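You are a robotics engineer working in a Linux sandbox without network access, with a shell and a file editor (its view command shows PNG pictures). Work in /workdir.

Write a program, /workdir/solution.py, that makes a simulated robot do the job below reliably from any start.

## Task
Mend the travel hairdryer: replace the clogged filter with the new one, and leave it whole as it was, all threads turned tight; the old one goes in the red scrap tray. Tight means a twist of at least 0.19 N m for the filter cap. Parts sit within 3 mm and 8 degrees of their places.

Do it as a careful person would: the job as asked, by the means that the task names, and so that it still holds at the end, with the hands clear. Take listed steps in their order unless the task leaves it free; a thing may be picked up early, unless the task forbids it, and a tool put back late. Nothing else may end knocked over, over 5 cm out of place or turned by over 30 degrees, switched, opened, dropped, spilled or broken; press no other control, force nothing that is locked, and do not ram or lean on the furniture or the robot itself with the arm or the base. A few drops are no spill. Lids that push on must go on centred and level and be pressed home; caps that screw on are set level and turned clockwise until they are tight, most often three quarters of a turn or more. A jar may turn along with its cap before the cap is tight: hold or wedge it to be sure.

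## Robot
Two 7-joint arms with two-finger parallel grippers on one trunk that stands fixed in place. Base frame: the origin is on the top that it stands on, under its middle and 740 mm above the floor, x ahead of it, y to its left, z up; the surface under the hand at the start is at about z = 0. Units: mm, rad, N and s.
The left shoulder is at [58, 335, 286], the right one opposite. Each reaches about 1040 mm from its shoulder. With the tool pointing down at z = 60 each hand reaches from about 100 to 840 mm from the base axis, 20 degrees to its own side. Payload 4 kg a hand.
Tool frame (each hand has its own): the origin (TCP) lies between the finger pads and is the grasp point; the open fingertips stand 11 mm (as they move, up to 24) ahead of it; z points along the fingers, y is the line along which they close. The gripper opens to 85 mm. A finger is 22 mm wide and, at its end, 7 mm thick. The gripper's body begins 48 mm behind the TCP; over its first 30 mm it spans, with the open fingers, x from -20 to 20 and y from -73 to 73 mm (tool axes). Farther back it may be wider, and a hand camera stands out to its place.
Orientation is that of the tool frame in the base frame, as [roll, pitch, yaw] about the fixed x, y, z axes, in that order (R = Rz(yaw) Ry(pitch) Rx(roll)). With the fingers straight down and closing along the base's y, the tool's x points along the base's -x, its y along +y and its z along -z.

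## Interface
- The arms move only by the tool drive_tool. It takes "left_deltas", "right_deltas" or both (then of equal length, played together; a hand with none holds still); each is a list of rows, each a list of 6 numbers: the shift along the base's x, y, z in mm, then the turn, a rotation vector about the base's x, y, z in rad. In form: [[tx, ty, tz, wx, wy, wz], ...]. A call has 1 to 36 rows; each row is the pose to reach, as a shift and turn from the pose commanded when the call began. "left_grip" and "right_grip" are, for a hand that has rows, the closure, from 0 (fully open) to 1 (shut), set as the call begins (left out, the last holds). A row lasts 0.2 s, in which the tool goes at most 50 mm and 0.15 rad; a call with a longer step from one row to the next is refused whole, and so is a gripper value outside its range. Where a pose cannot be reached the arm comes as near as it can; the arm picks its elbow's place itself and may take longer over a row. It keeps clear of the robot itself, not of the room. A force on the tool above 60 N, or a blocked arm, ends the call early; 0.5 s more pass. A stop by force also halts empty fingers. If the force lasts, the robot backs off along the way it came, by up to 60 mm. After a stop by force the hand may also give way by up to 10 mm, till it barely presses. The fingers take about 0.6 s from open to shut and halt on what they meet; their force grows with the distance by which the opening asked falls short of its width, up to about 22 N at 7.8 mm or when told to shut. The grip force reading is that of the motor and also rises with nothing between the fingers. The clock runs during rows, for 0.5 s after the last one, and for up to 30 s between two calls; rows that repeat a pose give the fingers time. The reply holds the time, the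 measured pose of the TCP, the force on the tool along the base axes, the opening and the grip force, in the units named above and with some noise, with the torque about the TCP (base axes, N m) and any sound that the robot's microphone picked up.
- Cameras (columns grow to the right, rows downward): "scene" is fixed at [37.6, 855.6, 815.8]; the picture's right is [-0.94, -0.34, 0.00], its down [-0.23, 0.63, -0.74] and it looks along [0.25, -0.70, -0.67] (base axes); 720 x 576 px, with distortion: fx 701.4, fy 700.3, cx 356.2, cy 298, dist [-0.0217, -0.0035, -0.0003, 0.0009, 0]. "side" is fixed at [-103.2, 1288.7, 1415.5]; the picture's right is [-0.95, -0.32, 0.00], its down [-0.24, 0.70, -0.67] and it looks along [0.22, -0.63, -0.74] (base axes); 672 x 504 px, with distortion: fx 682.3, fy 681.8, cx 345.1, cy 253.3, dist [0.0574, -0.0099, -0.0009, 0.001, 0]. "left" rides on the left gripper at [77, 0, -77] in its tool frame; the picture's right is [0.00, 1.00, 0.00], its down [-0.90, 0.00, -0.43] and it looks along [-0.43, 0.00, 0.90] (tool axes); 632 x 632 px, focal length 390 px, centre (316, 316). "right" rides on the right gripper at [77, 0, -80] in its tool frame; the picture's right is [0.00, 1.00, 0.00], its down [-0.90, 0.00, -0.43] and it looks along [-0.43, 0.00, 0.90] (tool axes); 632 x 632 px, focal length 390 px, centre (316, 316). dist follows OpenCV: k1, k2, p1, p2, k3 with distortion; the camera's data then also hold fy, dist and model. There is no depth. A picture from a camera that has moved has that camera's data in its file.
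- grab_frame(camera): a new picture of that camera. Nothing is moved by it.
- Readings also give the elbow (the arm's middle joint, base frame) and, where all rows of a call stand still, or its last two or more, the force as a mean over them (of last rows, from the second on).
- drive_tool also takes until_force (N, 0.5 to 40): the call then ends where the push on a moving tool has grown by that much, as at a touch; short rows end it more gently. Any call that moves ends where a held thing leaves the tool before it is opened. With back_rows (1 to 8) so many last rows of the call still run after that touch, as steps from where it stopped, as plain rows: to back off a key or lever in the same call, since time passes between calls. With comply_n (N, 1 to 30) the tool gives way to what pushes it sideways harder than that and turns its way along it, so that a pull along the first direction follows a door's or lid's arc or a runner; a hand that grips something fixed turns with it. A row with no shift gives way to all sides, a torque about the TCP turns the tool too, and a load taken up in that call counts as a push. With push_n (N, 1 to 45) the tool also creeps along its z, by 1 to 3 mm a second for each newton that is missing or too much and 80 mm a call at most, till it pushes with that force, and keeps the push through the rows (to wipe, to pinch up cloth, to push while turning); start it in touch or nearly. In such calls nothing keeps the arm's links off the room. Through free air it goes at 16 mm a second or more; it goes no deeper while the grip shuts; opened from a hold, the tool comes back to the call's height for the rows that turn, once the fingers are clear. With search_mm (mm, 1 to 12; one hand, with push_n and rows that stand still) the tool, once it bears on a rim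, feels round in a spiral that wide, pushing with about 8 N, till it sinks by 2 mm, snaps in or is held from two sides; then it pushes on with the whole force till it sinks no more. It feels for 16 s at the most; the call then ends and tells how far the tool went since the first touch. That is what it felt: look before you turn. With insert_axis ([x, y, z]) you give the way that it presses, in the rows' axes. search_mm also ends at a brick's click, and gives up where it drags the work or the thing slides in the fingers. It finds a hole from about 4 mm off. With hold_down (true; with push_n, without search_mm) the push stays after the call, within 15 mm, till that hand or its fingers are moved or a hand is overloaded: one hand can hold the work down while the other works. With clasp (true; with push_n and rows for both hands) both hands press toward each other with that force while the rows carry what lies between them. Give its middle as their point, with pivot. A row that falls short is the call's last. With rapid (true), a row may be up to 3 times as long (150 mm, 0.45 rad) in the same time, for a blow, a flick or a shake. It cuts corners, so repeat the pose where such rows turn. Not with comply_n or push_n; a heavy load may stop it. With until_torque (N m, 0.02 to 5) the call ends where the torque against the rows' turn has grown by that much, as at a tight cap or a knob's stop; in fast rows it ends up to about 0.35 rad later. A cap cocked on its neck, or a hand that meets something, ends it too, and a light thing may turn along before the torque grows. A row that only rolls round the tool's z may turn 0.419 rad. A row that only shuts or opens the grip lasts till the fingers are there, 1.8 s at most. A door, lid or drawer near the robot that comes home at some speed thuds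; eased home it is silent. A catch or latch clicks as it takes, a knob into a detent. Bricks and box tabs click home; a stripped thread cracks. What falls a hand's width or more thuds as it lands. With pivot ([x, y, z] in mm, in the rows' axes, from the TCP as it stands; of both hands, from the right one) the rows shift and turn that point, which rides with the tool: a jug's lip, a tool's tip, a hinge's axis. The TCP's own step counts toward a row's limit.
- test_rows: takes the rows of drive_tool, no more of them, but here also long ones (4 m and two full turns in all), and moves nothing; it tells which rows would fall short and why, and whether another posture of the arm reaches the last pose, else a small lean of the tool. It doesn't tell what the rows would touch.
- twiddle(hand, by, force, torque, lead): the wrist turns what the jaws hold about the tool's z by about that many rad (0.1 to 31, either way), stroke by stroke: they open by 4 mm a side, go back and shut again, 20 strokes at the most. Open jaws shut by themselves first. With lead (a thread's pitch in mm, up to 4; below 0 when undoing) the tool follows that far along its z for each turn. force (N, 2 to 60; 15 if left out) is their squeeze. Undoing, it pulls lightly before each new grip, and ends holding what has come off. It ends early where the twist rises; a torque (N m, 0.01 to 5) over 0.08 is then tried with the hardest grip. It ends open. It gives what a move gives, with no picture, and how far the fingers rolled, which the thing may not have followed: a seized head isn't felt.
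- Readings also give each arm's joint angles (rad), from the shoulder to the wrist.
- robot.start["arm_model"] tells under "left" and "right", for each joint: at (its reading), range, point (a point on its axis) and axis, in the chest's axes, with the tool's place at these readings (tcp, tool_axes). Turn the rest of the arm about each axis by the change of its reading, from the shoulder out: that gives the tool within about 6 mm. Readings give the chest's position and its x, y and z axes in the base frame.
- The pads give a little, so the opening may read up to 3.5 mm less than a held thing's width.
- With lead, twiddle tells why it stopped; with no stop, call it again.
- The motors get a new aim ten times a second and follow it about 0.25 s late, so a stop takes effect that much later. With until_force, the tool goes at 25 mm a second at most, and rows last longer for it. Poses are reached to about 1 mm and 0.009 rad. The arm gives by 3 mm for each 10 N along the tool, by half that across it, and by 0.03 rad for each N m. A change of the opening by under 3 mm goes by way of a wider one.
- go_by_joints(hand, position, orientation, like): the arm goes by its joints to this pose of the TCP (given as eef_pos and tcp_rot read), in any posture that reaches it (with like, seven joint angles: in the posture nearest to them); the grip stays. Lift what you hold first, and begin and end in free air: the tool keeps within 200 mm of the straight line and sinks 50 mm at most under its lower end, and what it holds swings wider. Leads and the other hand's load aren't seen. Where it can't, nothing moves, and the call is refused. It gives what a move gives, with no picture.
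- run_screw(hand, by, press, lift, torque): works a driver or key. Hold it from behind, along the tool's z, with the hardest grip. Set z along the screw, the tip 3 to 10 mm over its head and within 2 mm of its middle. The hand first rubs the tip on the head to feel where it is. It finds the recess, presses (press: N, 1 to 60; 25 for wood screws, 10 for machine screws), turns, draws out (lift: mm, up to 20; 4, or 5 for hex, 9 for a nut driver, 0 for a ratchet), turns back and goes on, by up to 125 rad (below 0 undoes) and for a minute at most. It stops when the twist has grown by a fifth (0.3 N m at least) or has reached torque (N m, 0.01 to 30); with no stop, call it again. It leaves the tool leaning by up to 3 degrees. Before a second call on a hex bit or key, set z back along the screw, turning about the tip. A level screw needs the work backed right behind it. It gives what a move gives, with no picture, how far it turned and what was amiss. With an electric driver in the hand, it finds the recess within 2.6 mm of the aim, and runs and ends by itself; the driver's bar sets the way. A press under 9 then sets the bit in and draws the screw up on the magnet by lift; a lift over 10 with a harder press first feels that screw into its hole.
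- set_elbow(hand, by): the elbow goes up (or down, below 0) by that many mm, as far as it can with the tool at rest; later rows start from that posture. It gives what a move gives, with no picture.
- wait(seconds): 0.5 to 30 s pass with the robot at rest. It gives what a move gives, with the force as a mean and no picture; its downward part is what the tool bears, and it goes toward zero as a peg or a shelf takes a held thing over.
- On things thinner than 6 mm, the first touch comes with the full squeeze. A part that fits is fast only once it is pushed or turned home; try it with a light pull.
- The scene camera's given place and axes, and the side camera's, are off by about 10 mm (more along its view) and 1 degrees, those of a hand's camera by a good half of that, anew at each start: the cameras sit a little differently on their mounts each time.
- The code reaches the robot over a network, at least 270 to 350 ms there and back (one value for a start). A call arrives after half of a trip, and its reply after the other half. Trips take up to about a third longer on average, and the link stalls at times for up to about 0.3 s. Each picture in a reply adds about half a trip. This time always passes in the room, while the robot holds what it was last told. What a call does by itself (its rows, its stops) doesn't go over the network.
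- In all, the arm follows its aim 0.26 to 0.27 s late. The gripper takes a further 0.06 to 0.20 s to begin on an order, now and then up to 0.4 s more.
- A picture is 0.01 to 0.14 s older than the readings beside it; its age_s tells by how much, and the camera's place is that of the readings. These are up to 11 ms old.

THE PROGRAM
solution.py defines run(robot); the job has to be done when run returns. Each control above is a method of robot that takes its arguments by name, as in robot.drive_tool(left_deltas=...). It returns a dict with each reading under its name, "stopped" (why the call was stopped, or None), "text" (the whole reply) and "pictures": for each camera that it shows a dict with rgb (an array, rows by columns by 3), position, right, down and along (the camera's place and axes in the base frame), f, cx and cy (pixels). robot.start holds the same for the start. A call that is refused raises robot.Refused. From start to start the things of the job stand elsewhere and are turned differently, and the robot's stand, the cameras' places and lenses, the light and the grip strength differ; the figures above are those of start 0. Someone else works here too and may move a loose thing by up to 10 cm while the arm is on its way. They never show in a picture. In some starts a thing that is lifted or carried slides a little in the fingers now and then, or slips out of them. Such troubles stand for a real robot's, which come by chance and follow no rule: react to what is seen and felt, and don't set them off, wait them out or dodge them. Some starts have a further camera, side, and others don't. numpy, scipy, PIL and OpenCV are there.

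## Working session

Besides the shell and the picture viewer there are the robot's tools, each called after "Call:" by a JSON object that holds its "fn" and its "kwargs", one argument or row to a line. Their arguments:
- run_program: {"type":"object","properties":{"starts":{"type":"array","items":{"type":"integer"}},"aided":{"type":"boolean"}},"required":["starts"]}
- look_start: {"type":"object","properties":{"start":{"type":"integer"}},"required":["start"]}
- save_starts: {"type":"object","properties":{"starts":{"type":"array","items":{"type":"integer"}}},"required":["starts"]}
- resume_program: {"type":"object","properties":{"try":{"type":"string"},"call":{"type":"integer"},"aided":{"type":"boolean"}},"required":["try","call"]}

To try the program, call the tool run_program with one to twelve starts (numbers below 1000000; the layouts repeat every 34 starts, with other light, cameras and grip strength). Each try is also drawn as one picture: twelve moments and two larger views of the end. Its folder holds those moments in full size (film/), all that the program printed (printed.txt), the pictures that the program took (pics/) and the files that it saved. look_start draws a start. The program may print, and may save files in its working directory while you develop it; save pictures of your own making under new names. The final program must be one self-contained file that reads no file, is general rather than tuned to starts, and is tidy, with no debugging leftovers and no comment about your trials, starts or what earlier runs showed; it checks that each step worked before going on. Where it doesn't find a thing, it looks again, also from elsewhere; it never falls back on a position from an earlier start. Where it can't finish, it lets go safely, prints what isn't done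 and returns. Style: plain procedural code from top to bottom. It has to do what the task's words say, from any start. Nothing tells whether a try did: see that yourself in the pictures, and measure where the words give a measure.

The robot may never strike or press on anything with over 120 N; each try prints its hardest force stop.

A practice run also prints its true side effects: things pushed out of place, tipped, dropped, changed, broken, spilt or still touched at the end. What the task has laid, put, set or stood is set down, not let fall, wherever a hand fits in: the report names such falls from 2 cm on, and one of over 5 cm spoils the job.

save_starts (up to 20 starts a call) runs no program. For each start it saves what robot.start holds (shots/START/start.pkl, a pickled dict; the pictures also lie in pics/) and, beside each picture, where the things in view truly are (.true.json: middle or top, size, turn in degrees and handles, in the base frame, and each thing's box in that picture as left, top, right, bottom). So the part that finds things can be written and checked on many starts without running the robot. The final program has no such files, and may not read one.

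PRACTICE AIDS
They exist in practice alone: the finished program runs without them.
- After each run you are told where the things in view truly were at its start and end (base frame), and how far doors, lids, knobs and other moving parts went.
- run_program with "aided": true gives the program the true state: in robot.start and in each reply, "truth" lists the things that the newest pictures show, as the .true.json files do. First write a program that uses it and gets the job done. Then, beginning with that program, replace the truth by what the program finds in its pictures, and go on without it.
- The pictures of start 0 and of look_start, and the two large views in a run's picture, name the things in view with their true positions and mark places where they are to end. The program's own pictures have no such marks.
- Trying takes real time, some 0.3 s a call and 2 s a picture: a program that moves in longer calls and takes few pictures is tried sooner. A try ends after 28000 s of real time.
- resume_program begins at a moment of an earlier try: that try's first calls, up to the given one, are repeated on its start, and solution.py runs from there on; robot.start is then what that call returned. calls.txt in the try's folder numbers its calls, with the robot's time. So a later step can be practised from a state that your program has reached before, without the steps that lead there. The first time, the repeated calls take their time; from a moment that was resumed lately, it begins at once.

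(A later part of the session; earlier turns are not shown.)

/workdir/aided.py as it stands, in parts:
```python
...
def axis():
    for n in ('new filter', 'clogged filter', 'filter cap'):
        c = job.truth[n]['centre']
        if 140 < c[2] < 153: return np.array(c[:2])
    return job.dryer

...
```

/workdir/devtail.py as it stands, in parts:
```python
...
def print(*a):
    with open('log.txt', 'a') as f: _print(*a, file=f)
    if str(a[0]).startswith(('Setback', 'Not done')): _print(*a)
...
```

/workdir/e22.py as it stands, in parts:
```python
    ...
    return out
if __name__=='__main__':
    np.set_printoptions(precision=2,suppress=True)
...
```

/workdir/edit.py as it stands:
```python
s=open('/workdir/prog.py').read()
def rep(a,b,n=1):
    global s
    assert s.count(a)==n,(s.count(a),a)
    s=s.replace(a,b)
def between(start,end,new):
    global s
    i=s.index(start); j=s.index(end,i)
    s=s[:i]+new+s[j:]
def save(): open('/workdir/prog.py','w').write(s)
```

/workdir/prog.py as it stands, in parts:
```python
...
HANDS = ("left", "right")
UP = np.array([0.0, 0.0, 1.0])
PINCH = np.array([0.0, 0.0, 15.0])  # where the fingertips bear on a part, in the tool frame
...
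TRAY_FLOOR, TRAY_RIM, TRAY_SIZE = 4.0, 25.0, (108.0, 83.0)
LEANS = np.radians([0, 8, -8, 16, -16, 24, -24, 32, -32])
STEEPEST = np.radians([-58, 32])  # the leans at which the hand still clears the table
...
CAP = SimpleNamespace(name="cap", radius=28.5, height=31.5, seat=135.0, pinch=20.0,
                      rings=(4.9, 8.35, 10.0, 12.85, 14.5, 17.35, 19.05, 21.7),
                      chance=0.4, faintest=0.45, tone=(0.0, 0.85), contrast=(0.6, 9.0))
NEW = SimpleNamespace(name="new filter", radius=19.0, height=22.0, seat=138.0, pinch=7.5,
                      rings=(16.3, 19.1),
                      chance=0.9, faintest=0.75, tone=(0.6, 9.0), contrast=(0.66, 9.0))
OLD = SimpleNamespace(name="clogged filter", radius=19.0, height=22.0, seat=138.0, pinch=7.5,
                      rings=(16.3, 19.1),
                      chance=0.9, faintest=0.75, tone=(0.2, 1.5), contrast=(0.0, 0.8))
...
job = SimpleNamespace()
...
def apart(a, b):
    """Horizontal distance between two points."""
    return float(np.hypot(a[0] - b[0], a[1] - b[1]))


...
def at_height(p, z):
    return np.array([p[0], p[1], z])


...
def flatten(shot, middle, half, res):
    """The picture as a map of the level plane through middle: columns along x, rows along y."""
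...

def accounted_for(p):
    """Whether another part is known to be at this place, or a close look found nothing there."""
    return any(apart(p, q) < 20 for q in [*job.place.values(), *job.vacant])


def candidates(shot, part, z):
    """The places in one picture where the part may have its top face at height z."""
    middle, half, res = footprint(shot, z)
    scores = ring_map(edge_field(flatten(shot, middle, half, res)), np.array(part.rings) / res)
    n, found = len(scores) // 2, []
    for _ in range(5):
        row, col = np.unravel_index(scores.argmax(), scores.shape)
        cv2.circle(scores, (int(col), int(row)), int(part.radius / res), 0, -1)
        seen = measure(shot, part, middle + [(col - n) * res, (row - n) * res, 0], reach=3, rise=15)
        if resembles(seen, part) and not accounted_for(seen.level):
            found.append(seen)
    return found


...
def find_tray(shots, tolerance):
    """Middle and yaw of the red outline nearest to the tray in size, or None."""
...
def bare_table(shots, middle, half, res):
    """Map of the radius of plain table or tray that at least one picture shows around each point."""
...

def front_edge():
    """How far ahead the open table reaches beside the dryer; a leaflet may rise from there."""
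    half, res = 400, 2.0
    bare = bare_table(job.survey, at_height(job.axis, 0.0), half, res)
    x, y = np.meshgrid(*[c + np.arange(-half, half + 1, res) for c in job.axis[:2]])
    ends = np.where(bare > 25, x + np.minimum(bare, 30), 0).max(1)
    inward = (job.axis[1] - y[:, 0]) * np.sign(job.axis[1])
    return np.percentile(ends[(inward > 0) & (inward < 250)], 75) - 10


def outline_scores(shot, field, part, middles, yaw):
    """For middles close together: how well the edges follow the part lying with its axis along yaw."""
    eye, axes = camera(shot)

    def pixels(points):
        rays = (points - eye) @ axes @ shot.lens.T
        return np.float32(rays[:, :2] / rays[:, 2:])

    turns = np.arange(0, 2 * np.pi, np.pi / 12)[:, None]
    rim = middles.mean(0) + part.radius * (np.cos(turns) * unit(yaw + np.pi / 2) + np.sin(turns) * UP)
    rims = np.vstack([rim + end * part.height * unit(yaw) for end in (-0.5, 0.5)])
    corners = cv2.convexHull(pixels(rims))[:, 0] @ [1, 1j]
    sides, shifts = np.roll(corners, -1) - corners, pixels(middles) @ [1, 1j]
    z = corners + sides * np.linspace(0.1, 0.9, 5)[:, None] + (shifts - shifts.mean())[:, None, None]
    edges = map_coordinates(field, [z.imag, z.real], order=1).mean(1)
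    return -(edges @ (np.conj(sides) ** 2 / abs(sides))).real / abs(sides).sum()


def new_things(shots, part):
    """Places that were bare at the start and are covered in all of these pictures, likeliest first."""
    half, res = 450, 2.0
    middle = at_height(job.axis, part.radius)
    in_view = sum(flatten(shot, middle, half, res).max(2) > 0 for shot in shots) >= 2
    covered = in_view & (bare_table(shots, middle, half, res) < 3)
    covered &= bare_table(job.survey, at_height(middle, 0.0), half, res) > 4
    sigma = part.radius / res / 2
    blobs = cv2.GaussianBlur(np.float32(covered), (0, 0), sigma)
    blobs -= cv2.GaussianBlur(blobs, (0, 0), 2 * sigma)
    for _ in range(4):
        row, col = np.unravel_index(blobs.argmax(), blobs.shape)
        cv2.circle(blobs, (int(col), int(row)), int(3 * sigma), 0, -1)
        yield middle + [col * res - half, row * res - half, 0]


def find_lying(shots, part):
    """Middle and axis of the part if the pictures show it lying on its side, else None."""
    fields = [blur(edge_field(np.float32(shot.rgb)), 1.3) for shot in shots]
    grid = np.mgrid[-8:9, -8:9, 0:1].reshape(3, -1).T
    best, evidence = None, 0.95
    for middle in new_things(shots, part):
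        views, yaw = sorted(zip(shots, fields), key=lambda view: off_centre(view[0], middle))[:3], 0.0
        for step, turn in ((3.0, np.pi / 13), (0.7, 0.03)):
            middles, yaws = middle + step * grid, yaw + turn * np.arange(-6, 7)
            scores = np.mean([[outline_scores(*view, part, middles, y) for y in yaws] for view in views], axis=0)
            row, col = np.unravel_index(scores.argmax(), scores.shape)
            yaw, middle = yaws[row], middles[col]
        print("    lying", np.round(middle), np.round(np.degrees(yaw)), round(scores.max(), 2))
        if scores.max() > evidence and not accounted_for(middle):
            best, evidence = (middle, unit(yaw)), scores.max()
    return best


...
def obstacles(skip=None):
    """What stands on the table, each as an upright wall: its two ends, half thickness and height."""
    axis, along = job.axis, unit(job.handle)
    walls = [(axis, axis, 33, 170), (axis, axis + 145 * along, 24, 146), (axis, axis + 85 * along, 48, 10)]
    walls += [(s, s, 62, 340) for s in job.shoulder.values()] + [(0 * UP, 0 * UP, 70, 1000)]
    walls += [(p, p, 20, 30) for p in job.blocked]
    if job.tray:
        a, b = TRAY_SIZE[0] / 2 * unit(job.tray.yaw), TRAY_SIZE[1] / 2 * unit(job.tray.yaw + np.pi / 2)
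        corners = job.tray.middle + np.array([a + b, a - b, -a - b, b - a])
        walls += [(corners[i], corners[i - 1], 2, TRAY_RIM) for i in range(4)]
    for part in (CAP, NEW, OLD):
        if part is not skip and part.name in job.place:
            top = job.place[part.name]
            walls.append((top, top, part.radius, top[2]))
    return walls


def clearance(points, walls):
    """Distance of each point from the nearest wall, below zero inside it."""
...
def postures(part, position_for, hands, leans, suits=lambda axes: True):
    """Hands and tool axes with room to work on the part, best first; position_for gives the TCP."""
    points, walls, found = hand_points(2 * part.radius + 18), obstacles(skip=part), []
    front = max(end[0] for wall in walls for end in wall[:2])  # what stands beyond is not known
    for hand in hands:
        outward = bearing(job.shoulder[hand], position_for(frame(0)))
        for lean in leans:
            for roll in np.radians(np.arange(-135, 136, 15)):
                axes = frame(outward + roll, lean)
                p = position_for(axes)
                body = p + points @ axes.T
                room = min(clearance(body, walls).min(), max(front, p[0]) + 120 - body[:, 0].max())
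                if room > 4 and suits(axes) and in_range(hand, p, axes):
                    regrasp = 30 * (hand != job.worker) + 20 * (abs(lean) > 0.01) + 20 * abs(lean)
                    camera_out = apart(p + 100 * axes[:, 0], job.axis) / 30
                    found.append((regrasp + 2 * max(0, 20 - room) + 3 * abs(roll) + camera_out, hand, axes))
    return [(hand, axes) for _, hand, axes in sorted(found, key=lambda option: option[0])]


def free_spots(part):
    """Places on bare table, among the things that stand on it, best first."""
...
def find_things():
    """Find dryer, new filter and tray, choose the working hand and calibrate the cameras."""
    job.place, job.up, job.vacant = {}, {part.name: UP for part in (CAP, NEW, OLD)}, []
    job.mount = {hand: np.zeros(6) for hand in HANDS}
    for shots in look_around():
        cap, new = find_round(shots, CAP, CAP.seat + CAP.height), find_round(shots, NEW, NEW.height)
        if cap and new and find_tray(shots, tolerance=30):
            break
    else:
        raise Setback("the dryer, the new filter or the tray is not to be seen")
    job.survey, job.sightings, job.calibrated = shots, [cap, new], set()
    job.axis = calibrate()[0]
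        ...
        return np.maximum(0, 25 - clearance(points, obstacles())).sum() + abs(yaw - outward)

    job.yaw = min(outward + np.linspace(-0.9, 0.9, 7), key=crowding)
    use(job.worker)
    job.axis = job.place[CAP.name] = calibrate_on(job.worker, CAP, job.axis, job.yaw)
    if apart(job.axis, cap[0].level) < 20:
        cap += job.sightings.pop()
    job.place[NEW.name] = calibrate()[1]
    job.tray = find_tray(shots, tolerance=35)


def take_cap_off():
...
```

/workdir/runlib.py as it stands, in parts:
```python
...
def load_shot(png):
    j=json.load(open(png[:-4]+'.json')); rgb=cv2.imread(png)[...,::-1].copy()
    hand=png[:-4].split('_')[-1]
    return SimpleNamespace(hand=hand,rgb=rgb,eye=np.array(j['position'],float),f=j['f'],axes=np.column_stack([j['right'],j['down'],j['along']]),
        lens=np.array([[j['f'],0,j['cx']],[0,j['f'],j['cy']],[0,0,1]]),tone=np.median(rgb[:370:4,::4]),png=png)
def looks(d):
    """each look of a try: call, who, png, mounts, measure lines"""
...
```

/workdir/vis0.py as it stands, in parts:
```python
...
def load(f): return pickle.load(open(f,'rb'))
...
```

```bash
cd /workdir && cat > e25.py <<'EOF'
import glob,sys,numpy as np,cv2,pickle,json
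import prog as P, runlib as R
from prog import *
ds=sorted({r['d'] for r in pickle.load(open('my/e18.pkl','rb'))},key=lambda d:int(d.split('start')[1]))
tiles=[]
for d in ds:
    s=int(d.split('start')[1]); T={}
    for f in glob.glob(f'shots/{s%34}/pics/*.true.json'):
        for t in json.load(open(f))['things']: T[t['name']]=t
    L=R.looks(d); sv=[l for l in L if 'look_around<find_things' in l.who][:4]
    P.job.mount=L[min(12,len(L)-1)].mount
    P.job.survey=[R.load_shot(l.png) for l in sv]; P.job.axis=np.array(T['filter cap']['centre'])
    t=T.get('dryer leaflet')
    half, res = 400, 2.0
    bare = bare_table(job.survey, at_height(job.axis, 0.0), half, res)
    x, y = np.meshgrid(*[c + np.arange(-half, half + 1, res) for c in job.axis[:2]])
    inward = (job.axis[1] - y[:, 0]) * np.sign(job.axis[1])
    o=[]
    for r in (30,40):
        ends = np.where(bare > r, x + r, 0).max(1)
        o.append(np.percentile(ends[(inward > 0) & (inward < 250)], [25,50,75]).round())
    print(d[9:], *o, t and t['centre'][0]-96)
    if s%34 in (5,6,15,19,23,26,30): tiles.append(cv2.applyColorMap(np.uint8(np.clip(bare*5,0,255))[::-1],cv2.COLORMAP_JET))
cv2.imwrite('my/t.png',np.vstack([np.hstack(tiles[i:i+4]) for i in (0,4)]))
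EOF
python e25.py
```

```text
start1 [407. 409. 411.] [342. 407. 409.] 412.0
start2 [503. 518. 534.] [503. 514. 533.] 537.0
start5 [433. 435. 435.] [431. 433. 435.] None
start6 [415. 417. 419.] [240. 413. 417.] None
start7 [479. 483. 483.] [479. 483. 483.] 486.0
start8 [479. 481. 483.] [479. 481. 481.] 479.0
start9 [468. 471. 473.] [467. 471. 473.] 473.0
start10 [475. 475. 477.] [475. 475. 477.] 477.0
start12 [467. 469. 469.] [467. 469. 469.] 472.0
start13 [421. 423. 423.] [421. 423. 423.] 424.0
start14 [461. 463. 465.] [345. 459. 461.] 467.0
start15 [393. 395. 397.] [393. 393. 395.] None
start16 [459. 467. 467.] [459. 465. 467.] 466.0
start18 [483. 485. 485.] [483. 485. 485.] 486.0
start19 [350. 411. 413.] [109. 354. 409.] None
start20 [495. 498. 503.] [212. 495. 495.] 505.0
start21 [471. 475. 479.] [471. 475. 479.] 477.0
start22 [481. 481. 483.] [481. 481. 481.] 485.0
start23 [388. 389. 391.] [383. 389. 391.] None
start24 [369. 451. 463.] [359. 398. 451.] 462.0
start25 [113. 363. 439.] [111. 358. 439.] 439.0
start26 [359. 365. 367.] [359. 361. 365.] None
start27 [499. 501. 501.] [499. 501. 501.] 505.0
start28 [455. 455. 455.] [329. 455. 455.] 459.0
start29 [475. 475. 475.] [355. 475. 475.] 480.0
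start30 [345. 347. 349.] [101. 123. 288.] None
start31 [481. 481. 483.] [481. 481. 483.] 485.0
start32 [481. 481. 481.] [375. 481. 481.] 481.0
start33 [437. 441. 445.] [435. 439. 443.] 445.0
start41 [483. 485. 485.] [483. 485. 485.] 486.0
start43 [469. 471. 473.] [469. 471. 473.] 473.0
start49 [391. 393. 395.] [391. 393. 393.] None
start57 [383. 387. 390.] [381. 385. 387.] None
```

View /workdir/my/t.png

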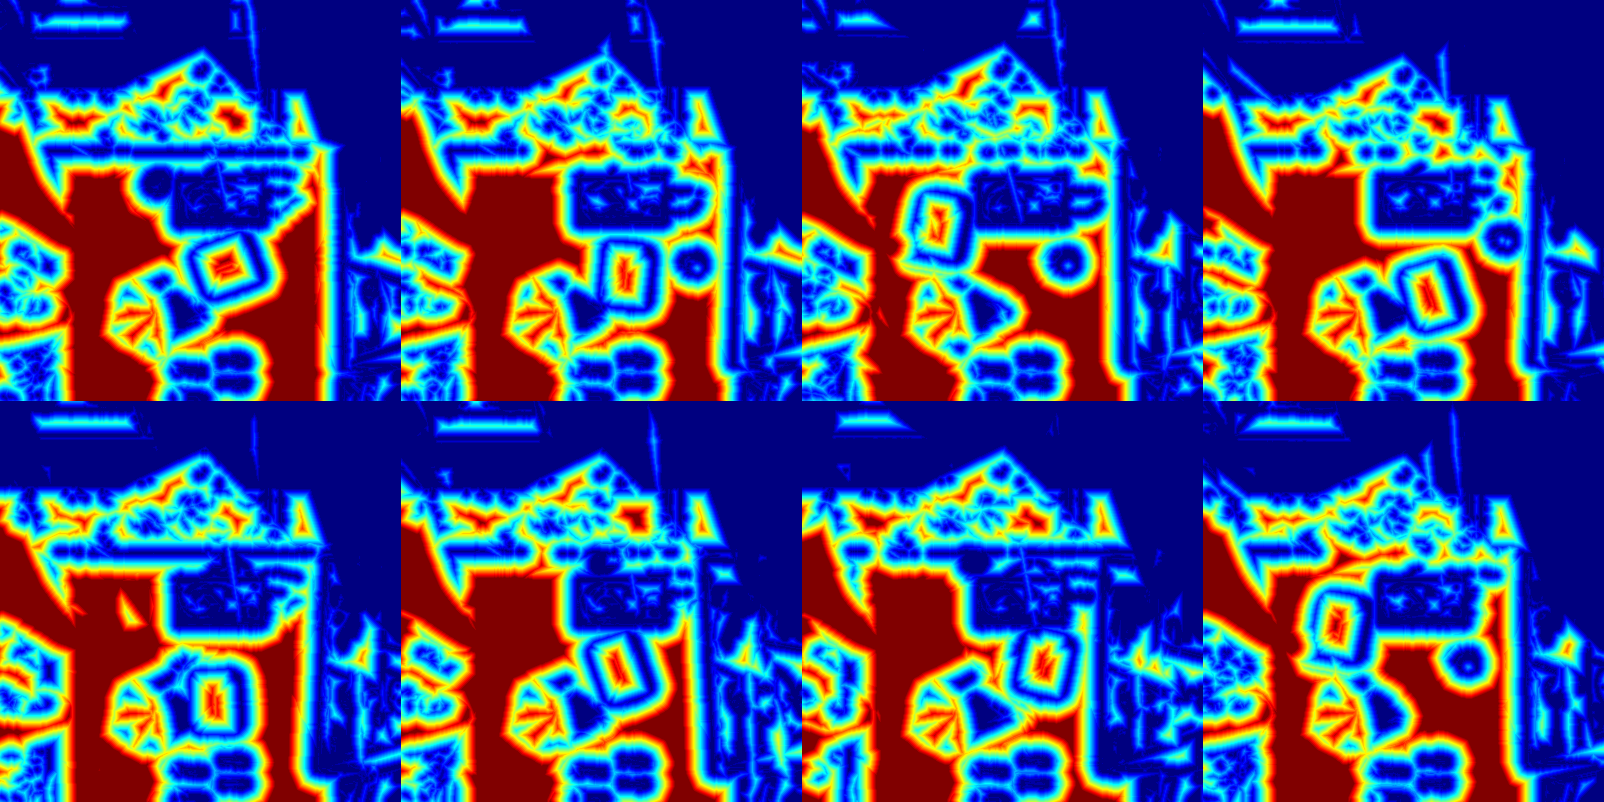

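```bash
cd /workdir && python - <<'EOF'
from edit import *
between('def front_edge():','def outline_scores(','''def bare_map(half, step):
    """Points on the table around the dryer, and the radius of bare table at each at the start."""
    bare = bare_table(job.survey, at_height(job.axis, 0.0), half, 2.0)[::step // 2, ::step // 2]
    x, y = np.meshgrid(*[c + np.arange(-half, half + 1, step) for c in job.axis[:2]])
    return np.dstack([x, y, np.zeros_like(x)]), bare


def front_edge():
    """How far ahead the open table reaches beside the dryer; from there a leaflet slopes up."""
    points, bare = bare_map(400, 2)
    ends = np.where(bare > 31, points[..., 0] + 31, 0).max(1)
    inward = (job.axis[1] - points[:, 0, 1]) * np.sign(job.axis[1])
    known = max(end[0] + wall[2] for wall in obstacles() for end in wall[:2])
    return max(np.percentile(ends[(inward > 0) & (inward < 250)], 75) - 5, known)


''')
rep('''    front = max(end[0] for wall in walls for end in wall[:2])  # what stands beyond is not known
''','')
rep('''                room = min(clearance(body, walls).min(), max(front, p[0]) + 120 - body[:, 0].max())
''','''                room = np.minimum(clearance(body, walls), job.front + body @ [-1, 0, 0.45]).min()
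''')
rep('''    half, res = 400, 2.0
    bare = bare_table(job.survey, at_height(job.axis, 0.0), half, res)[::5, ::5]
    x, y = np.meshgrid(*[c + np.arange(-half, half + 1, 5 * res) for c in job.axis[:2]])
    spots = np.column_stack([x.ravel(), y.ravel(), np.zeros(x.size)])
    walls = obstacles()
''','''    points, bare = bare_map(400, 10)
    spots, walls = points.reshape(-1, 3), obstacles()
''')
rep('''    job.tray = find_tray(shots, tolerance=35)
''','''    job.tray = find_tray(shots, tolerance=35)
    job.front, job.first_places = front_edge(), [job.axis, job.place[NEW.name]]
''')
between('def accounted_for(p):','def candidates(','''def accounted_for(p):
    """Whether something else is known to be at this place, or a close look found nothing there."""
    cluttered = (job.first_places and min(apart(p, q) for q in job.first_places) > 130
                 and bare_table(job.survey, at_height(p, 0.0), 20, 2.0)[10, 10] < 8)
    return cluttered or any(apart(p, q) < 20 for q in [*job.place.values(), *job.vacant])


''')
rep('''    job.place, job.up, job.vacant = {}, {part.name: UP for part in (CAP, NEW, OLD)}, []
''','''    job.place, job.up = {}, {part.name: UP for part in (CAP, NEW, OLD)}
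    job.vacant, job.first_places = [], []
''')
save()
EOF
cat > e26.py <<'EOF'
import glob,sys,numpy as np,cv2,pickle,json
from multiprocessing import Pool
import prog as P, runlib as R
from prog import *
def setup(d):
    s=int(d.split('start')[1]); T={}
    for f in glob.glob(f'shots/{s%34}/pics/*.true.json'):
        for t in json.load(open(f))['things']: T[t['name']]=t
    L=R.looks(d); sv=[l for l in L if 'look_around<find_things' in l.who][:4]
    job.mount=L[min(12,len(L)-1)].mount
    job.survey=[R.load_shot(l.png) for l in sv]; job.axis=at_height(T['filter cap']['centre'],166.5)
    job.handle=0.; job.blocked=[]; job.vacant=[]; job.shoulder={'left':np.array([60,330,286.]),'right':np.array([60,-330,286.])}
    job.place={NEW.name:at_height(T['new filter']['centre'],22)}; job.tray=find_tray(job.survey,35)
    job.worker='left' if job.axis[1]>400 else 'right'; job.front=front_edge(); job.first_places=[job.axis,job.place[NEW.name]]
    return T,L
def one(d):
    setup(d); p0=job.place.pop(NEW.name)
    job.place[CAP.name]=free_spots(CAP)[0]+31.5*UP
    mid=at_height(p0,0); f=flatten(job.survey[1 if job.worker=='right' else 2],mid,210,1.0); f=np.uint8(np.clip(f[...,::-1]*110/job.survey[1].tone,0,255)).copy()
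    n=bad=0
    for dx in range(-100,101,14):
        for dy in range(-100,101,14):
            top=p0+[dx,dy,0]
            if np.hypot(dx,dy)>104 or top[0]+19>job.front: continue
            w=obstacles(); low=[x for i,x in enumerate(w) if i!=1]
            if clearance(np.array([at_height(top,5)]),low)[0]<19: continue
            o=postures(NEW,lambda axes: top-7.5*UP-axes@PINCH,HANDS,LEANS)
            n+=1; bad+=not o
            c=(0,0,255) if not o else (0,255,0) if o[0][0]==job.worker and abs(o[0][1][2,0])<0.01 else (0,255,255) if o[0][0]==job.worker else (255,128,0)
            cv2.circle(f,(210+dx,210+dy),4,c,-1)
    cv2.circle(f,(int(210+job.place[CAP.name][0]-mid[0]),int(210+job.place[CAP.name][1]-mid[1])),28,(255,0,255),1)
    f=f[::-1].copy(); cv2.putText(f,'%s %d/%d'%(d[9:],bad,n),(4,20),0,0.6,(0,255,255),2); return f
if __name__=='__main__':
    ds=sorted({r['d'] for r in pickle.load(open('my/e18.pkl','rb'))},key=lambda d:int(d.split('start')[1]))
    ds=[d for d in ds if int(d.split('start')[1]) in (1,9,20,25,5,15,19,23,26,30,7,6)]
    t=Pool(2).map(one,ds)
    cv2.imwrite('my/t.png',np.vstack([np.hstack(t[i:i+4]) for i in (0,4,8)]))
EOF
time python e26.py
```

```text
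real	3m56.413s
user	7m30.723s
sys	0m1.189s
```

View /workdir/my/t.png

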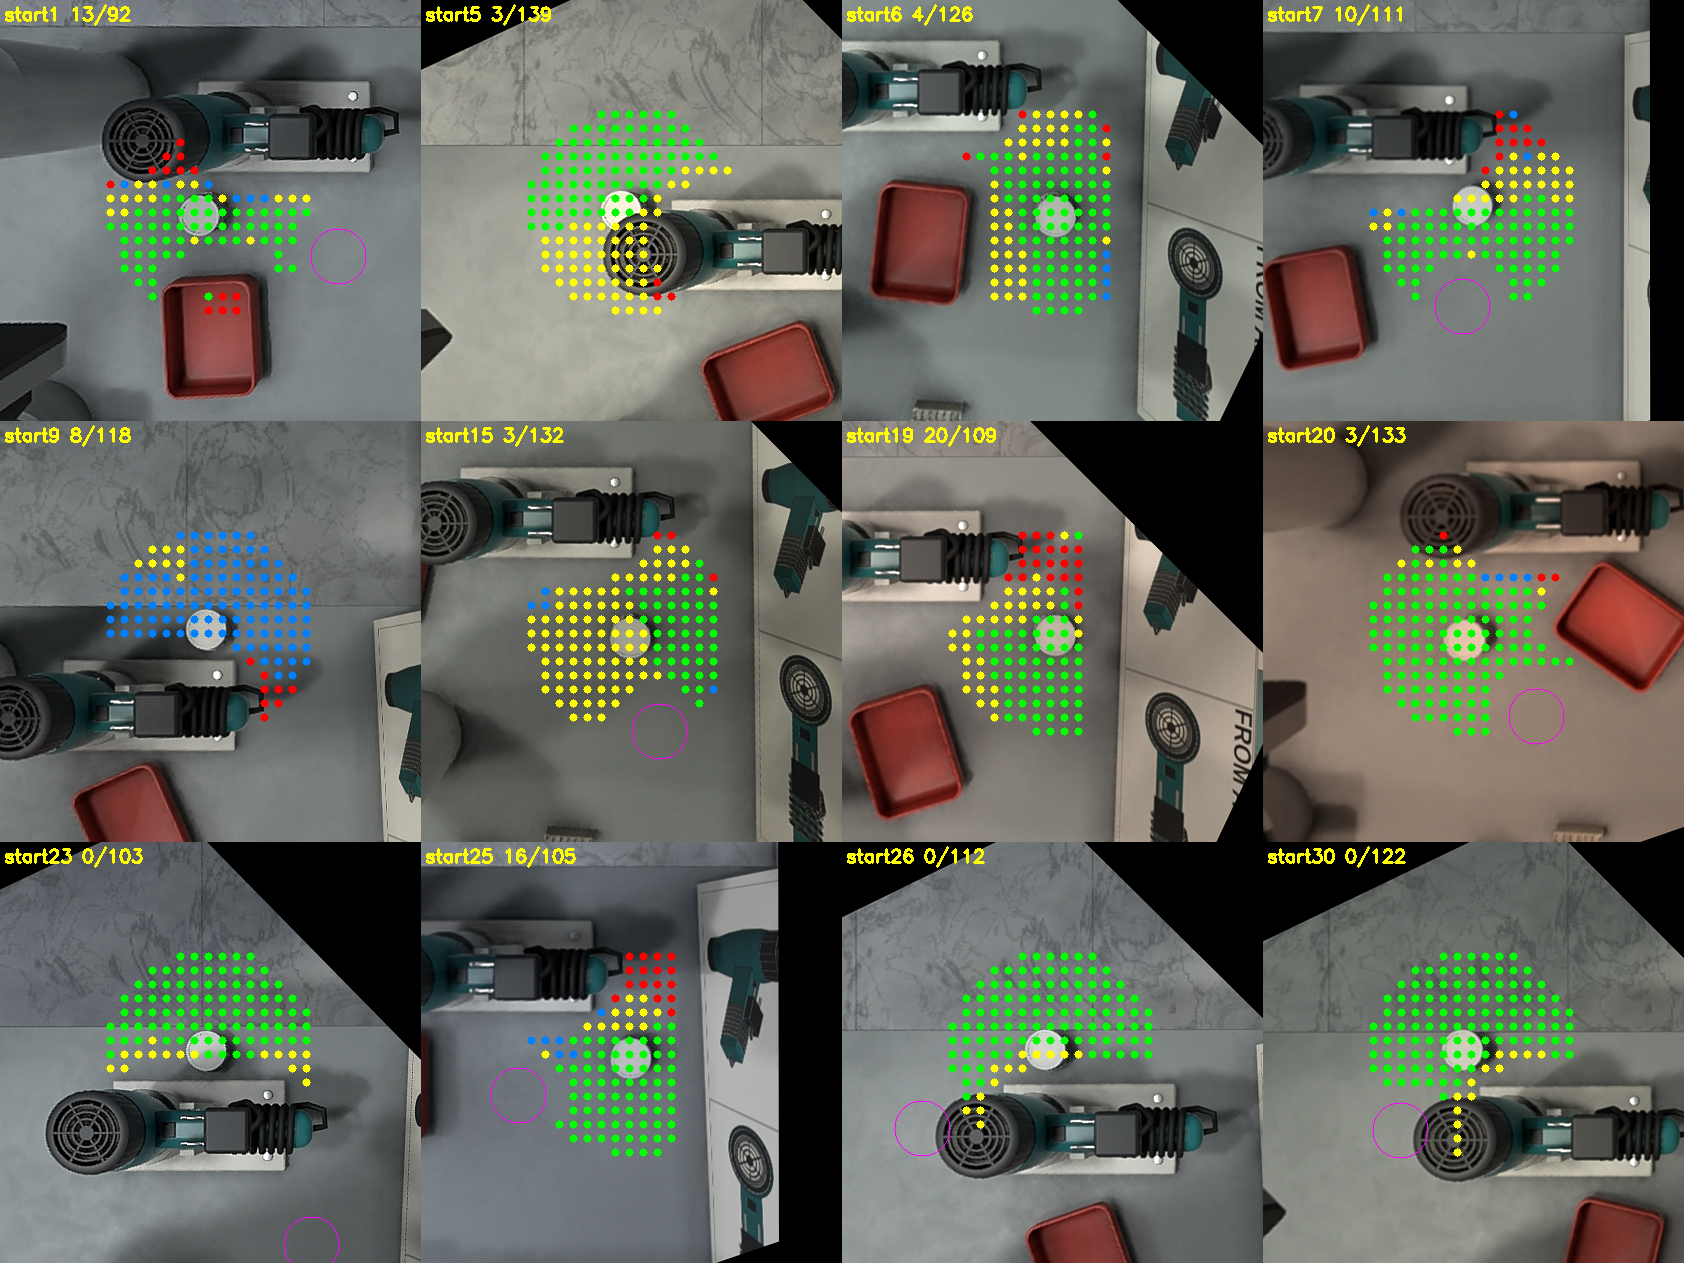

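```bash
cd /workdir && python - <<'EOF'
from edit import *
rep('''LEANS = np.radians([0, 8, -8, 16, -16, 24, -24, 32, -32])''','''LEANS = np.radians([0, 8, -8, 16, -16, 24, -24, 32, -32, -41, -50])''')
save()
EOF
sed -i 's/in (1,9,20,25,5,15,19,23,26,30,7,6)\]/in (1,9,25,19,7,6,20,15)]/; s/for i in (0,4,8)/for i in (0,4)/' e26.py; time python e26.py; grep -l -E "not where it was|has moved" runs/01[2-7]_*/log.txt | wc -l;  ls runs/01[2-7]_*/log.txt | wc -l; for f in $(grep -l -E "not where it was|has moved" runs/01[2-7]_*/log.txt); do echo $f; grep -E -B1 "Setback|new filter: level.* 2[12]\.[0-9]\]|cap: level.* 31\.[0-9]\]" $f | grep -E "Setback|level" | cut -c1-100; done
```

```text
6
36
runs/013_start1/log.txt
    new filter: level[164.2 218.8  21.9] top[164.8 219.   24.3] score 1.67 tilt 1.0 tone 1.36 contra
    new filter: level[164.8 219.4  21.9] top[165.3 219.5  22.7] score 1.92 tilt 0.4 tone 1.59 contra
    cap: level[303.3 173.2  31.5] top[303.4 173.2  31.3] score 0.78 tilt 1.1 tone 0.45 contrast 0.96
    cap: level[299.9 172.   31.5] top[304.6 167.5  21.8] score 0.09 tilt 3.0 tone 0.70 contrast 0.82
Setback: the cap is not where it was
    cap: level[224.7 215.4  31.5] top[224.6 215.5  30.9] score 0.98 tilt 0.8 tone 0.47 contrast 0.89
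    cap: level[225.7 214.6  31.5] top[225.9 214.4  31.9] score 1.17 tilt 0.1 tone 0.25 contrast 0.77
runs/013_start5/log.txt
Setback: the tray is not where it was
Setback: the tray is not where it was
Setback: the tray is not where it was
Setback: the tray is not where it was
Setback: the tray is not where it was
Setback: the tray is not where it was
Setback: the tray is not where it was
Setback: the tray is not where it was
runs/013_start8/log.txt
    new filter: level[333.  186.1  21.9] top[333.2 186.5  23.2] score 1.74 tilt 1.4 tone 2.08 contra
    new filter: level[343.4 174.   21.9] top[344.7 178.3  28.7] score 0.14 tilt 0.1 tone 1.23 contra
Setback: the new filter is not where it was
    new filter: level[338.6 106.5  22. ] top[338.6 106.6  22.2] score 1.75 tilt 0.6 tone 1.40 contra
    cap: level[ 83.4 195.   31.5] top[ 83.3 195.1  30.8] score 0.84 tilt 0.2 tone 0.46 contrast 0.92
    cap: level[ 83.3 194.4  31.5] top[ 83.1 194.6  31.1] score 1.08 tilt 0.4 tone 0.26 contrast 0.86
runs/014_start21/log.txt
    new filter: level[336.2 218.   22. ] top[336.  218.3  21.5] score 1.71 tilt 0.6 tone 1.55 contra
    cap: level[ 30.9 193.5  31.5] top[ 30.6 193.4  30.4] score 0.91 tilt 0.8 tone 0.74 contrast 0.88
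    cap: level[ 27.4 204.5  31.5] top[ 18.9 203.2  18.8] score 0.08 tilt 0.5 tone 2.22 contrast 1.03
Setback: the cap is not where it was
    cap: level[ 89.2 241.7  31.5] top[ 89.2 241.5  32.3] score 0.68 tilt 3.0 tone 0.45 contrast 0.94
    cap: level[ 88.2 241.4  31.5] top[ 88.2 241.4  31.4] score 0.67 tilt 2.4 tone 0.25 contrast 0.86
    cap: level[ 88.6 241.5  31.5] top[ 88.6 240.9  33.8] score 0.74 tilt 1.8 tone 0.30 contrast 1.07
    cap: level[ 88.7 241.5  31.5] top[ 88.6 241.   33.7] score 0.74 tilt 1.6 tone 0.30 contrast 1.06
    cap: level[ 89.  242.   31.5] top[ 88.3 242.8  29.2] score 0.82 tilt 5.3 tone 0.29 contrast 1.00
    cap: level[ 89.  242.1  31.5] top[ 88.5 242.8  30.9] score 1.47 tilt 0.1 tone 0.37 contrast 0.81
Setback: the cap has to be taken again from straight above
    cap: level[ 32.8 191.6  31.5] top[ 32.5 191.5  30.3] score 0.91 tilt 0.8 tone 0.71 contrast 0.84
    cap: level[ 33.1 191.8  31.5] top[ 32.8 191.7  31.1] score 1.44 tilt 0.5 tone 0.52 contrast 0.74
runs/017_start28/log.txt
    new filter: level[351.3 191.   21.9] top[350.9 191.2  23.6] score 1.76 tilt 1.1 tone 1.92 contra
    new filter: level[358.6 187.4  21.9] top[362.4 185.3  15.3] score 0.15 tilt 0.1 tone 0.66 contra
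Setback: the new filter is not where it was
Setback: the new filter has to be taken again from straight above
    new filter: level[ 51.9 133.9  22. ] top[ 51.9 134.2  22.9] score 1.80 tilt 0.4 tone 1.63 contra
    new filter: level[ 51.9 132.9  22. ] top[ 51.9 132.9  21.9] score 1.79 tilt 0.2 tone 1.09 contra
    cap: level[342.6  96.6  31.5] top[342.6  96.5  31.3] score 0.95 tilt 0.6 tone 0.38 contrast 0.83
    cap: level[342.7  96.2  31.5] top[342.6  95.6  30.7] score 1.31 tilt 0.0 tone 0.22 contrast 0.69
runs/017_start49/log.txt
    new filter: level[273.5 433.3  22. ] top[273.3 433.2  21.2] score 1.84 tilt 0.2 tone 1.69 contra
    new filter: level[273.7 433.3  22. ] top[273.5 433.2  21.7] score 2.06 tilt 0.1 tone 1.94 contra
Setback: the new filter has to be taken again from straight above
    new filter: level[300.8 153.7  22. ] top[300.7 153.7  21.7] score 1.84 tilt 0.4 tone 1.74 contra
    new filter: level[300.7 153.8  22. ] top[300.7 153.8  21.9] score 2.07 tilt 0.2 tone 1.76 contra
    cap: level[300.  262.3  31.5] top[300.  262.3  31.4] score 1.11 tilt 0.0 tone 0.37 contrast 0.61
    cap: level[311.8 274.4  31.5] top[318.8 270.4  44.8] score 0.05 tilt 20.2 tone 1.06 contrast 0.9
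Setback: the cap is not where it was
    cap: level[347.5 339.   31.5] top[347.2 339.   30.5] score 1.04 tilt 0.3 tone 0.43 contrast 0.75
    cap: level[348.  339.2  31.5] top[347.8 339.2  31.2] score 1.67 tilt 0.3 tone 0.46 contrast 0.48
real	2m51.452s
user	5m35.268s
sys	0m0.870s
```

View /workdir/my/t.png

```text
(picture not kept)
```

```bash
cd /workdir && python -c "import prog" && grep -n "LEANS =" prog.py && cat > e27.py <<'EOF'
import numpy as np, cv2, prog as P, runlib as R
from prog import *
from e26 import setup
d='runs/022_start26'
T,L=setup(d); job.place={CAP.name:np.array([33,583,31.5]),OLD.name:np.array([193,418,26.])}
shots=[R.load_shot(l.png) for l in L if l.call in (81,83,85)]
job.mount=[l for l in L if l.call==81][0].mount
half,res=450,2.0; middle=at_height(job.axis,19)
now=bare_table(shots,middle,half,res); was=bare_table(job.survey,at_height(middle,0.),half,res)
t=[np.uint8(np.clip(flatten(s,np.array([296,450,19.]),110,0.5)[...,::-1]*1.5,0,255)) for s in shots]
r,c=int((450-middle[1]+half)/2),int((296-middle[0]+half)/2)
for m in (now,was): t.append(cv2.resize(cv2.applyColorMap(np.uint8(np.clip(m[r-55:r+56,c-55:c+56]*12,0,255)),2),(441,441)))
cv2.imwrite('my/t.png',np.hstack(t)); print([np.round(p) for p in new_things(shots,NEW)])
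print(find_lying(shots,NEW))
EOF
python e27.py
```

```text
22:LEANS = np.radians([0, 8, -8, 16, -16, 24, -24, 32, -32, -41, -50])
[array([387., 611.,  19.]), array([ 13., 903.,  19.]), array([-163.,  903.,   19.]), array([311., 451.,  19.])]
    lying [368. 609.  19.] 3.0 0.48
    lying [  2. 915.  19.] -80.0 0.18
    lying [-186.  911.   19.] -2.0 0.21
    lying [295. 450.  19.] -80.0 1.18
(array([295.3, 449.6,  19. ]), array([ 0.17984658, -0.98369467,  0.        ]))/workdir/prog.py:287: RuntimeWarning: overflow encountered in multiply
  bare = np.maximum(bare, res * cv2.distanceTransform(np.uint8(plain), cv2.DIST_L2, 3))
```

View /workdir/my/t.png

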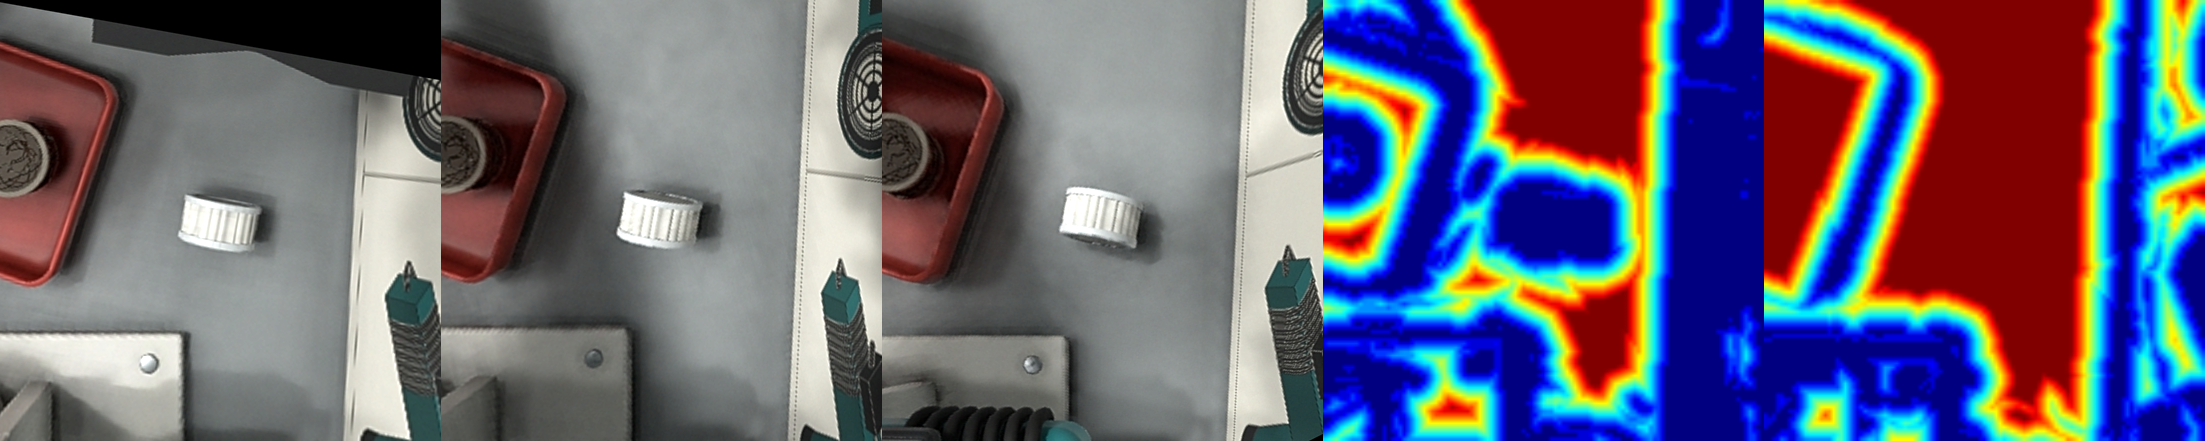

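```bash
cd /workdir && python - <<'EOF'
from edit import *
rep('''        bare = np.maximum(bare, res * cv2.distanceTransform(np.uint8(plain), cv2.DIST_L2, 3))
    return bare
''','''        bare = np.maximum(bare, cv2.distanceTransform(np.uint8(plain), cv2.DIST_L2, 3))
    return res * np.minimum(bare, 100)
''')
rep('''    blobs -= cv2.GaussianBlur(blobs, (0, 0), 2 * sigma)
    for _ in range(4):''','''    blobs -= cv2.GaussianBlur(blobs, (0, 0), 2 * sigma)
    for _ in range(8):''')
rep('''        print("    lying", np.round(middle), np.round(np.degrees(yaw)), round(scores.max(), 2))
''','')
rep('''    walls = [(axis, axis, 33, 170), (axis, axis + 145 * along, 24, 146), (axis, axis + 85 * along, 48, 10)]
''','''    walls = [(axis, axis + length * along, thickness, height) for length, thickness, height
             in ((0, 33, 170), (130, 24, 146), (152, 12, 130), (85, 48, 10))]
''')
save()
EOF
cat >> devtail.py <<'EOF'
_find_lying, _find_round = find_lying, find_round
def find_lying(shots, part):
    r = _find_lying(shots, part); print('    lying', r); return r
def find_round(shots, part, z):
    r = _find_round(shots, part, z); print('    round', part.name, z, [(s.level, round(s.score, 2)) for s in r]); return r
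EOF
python - <<'EOF'
import cv2,numpy as np,sys
sys.path.insert(0,'/workdir')
import prog as P, runlib as R
from prog import *
from e26 import setup
T,L=setup('runs/022_start1')
t=[]
for l in L[:12]:
    if l.call<=3 or 'calibrate_on' not in l.who and l.call!=5: continue
    s=R.load_shot(l.png)
    for z in (115,):
        f=np.uint8(np.clip(flatten(s,at_height(job.axis+[90,0,0],z),100,0.4)[...,::-1]*1.6,0,255)).copy()
        for a,b,th,h in obstacles()[1:3]:
            for e in (a,b): cv2.circle(f,(int((e[0]-job.axis[0]-90)/0.4+250),int((e[1]-job.axis[1])/0.4+250)),int(th/0.4),(0,255,255),1)
        t.append(f)
cv2.imwrite('my/t.png',np.hstack(t[:4]))
EOF
```

```text
(no output)
```

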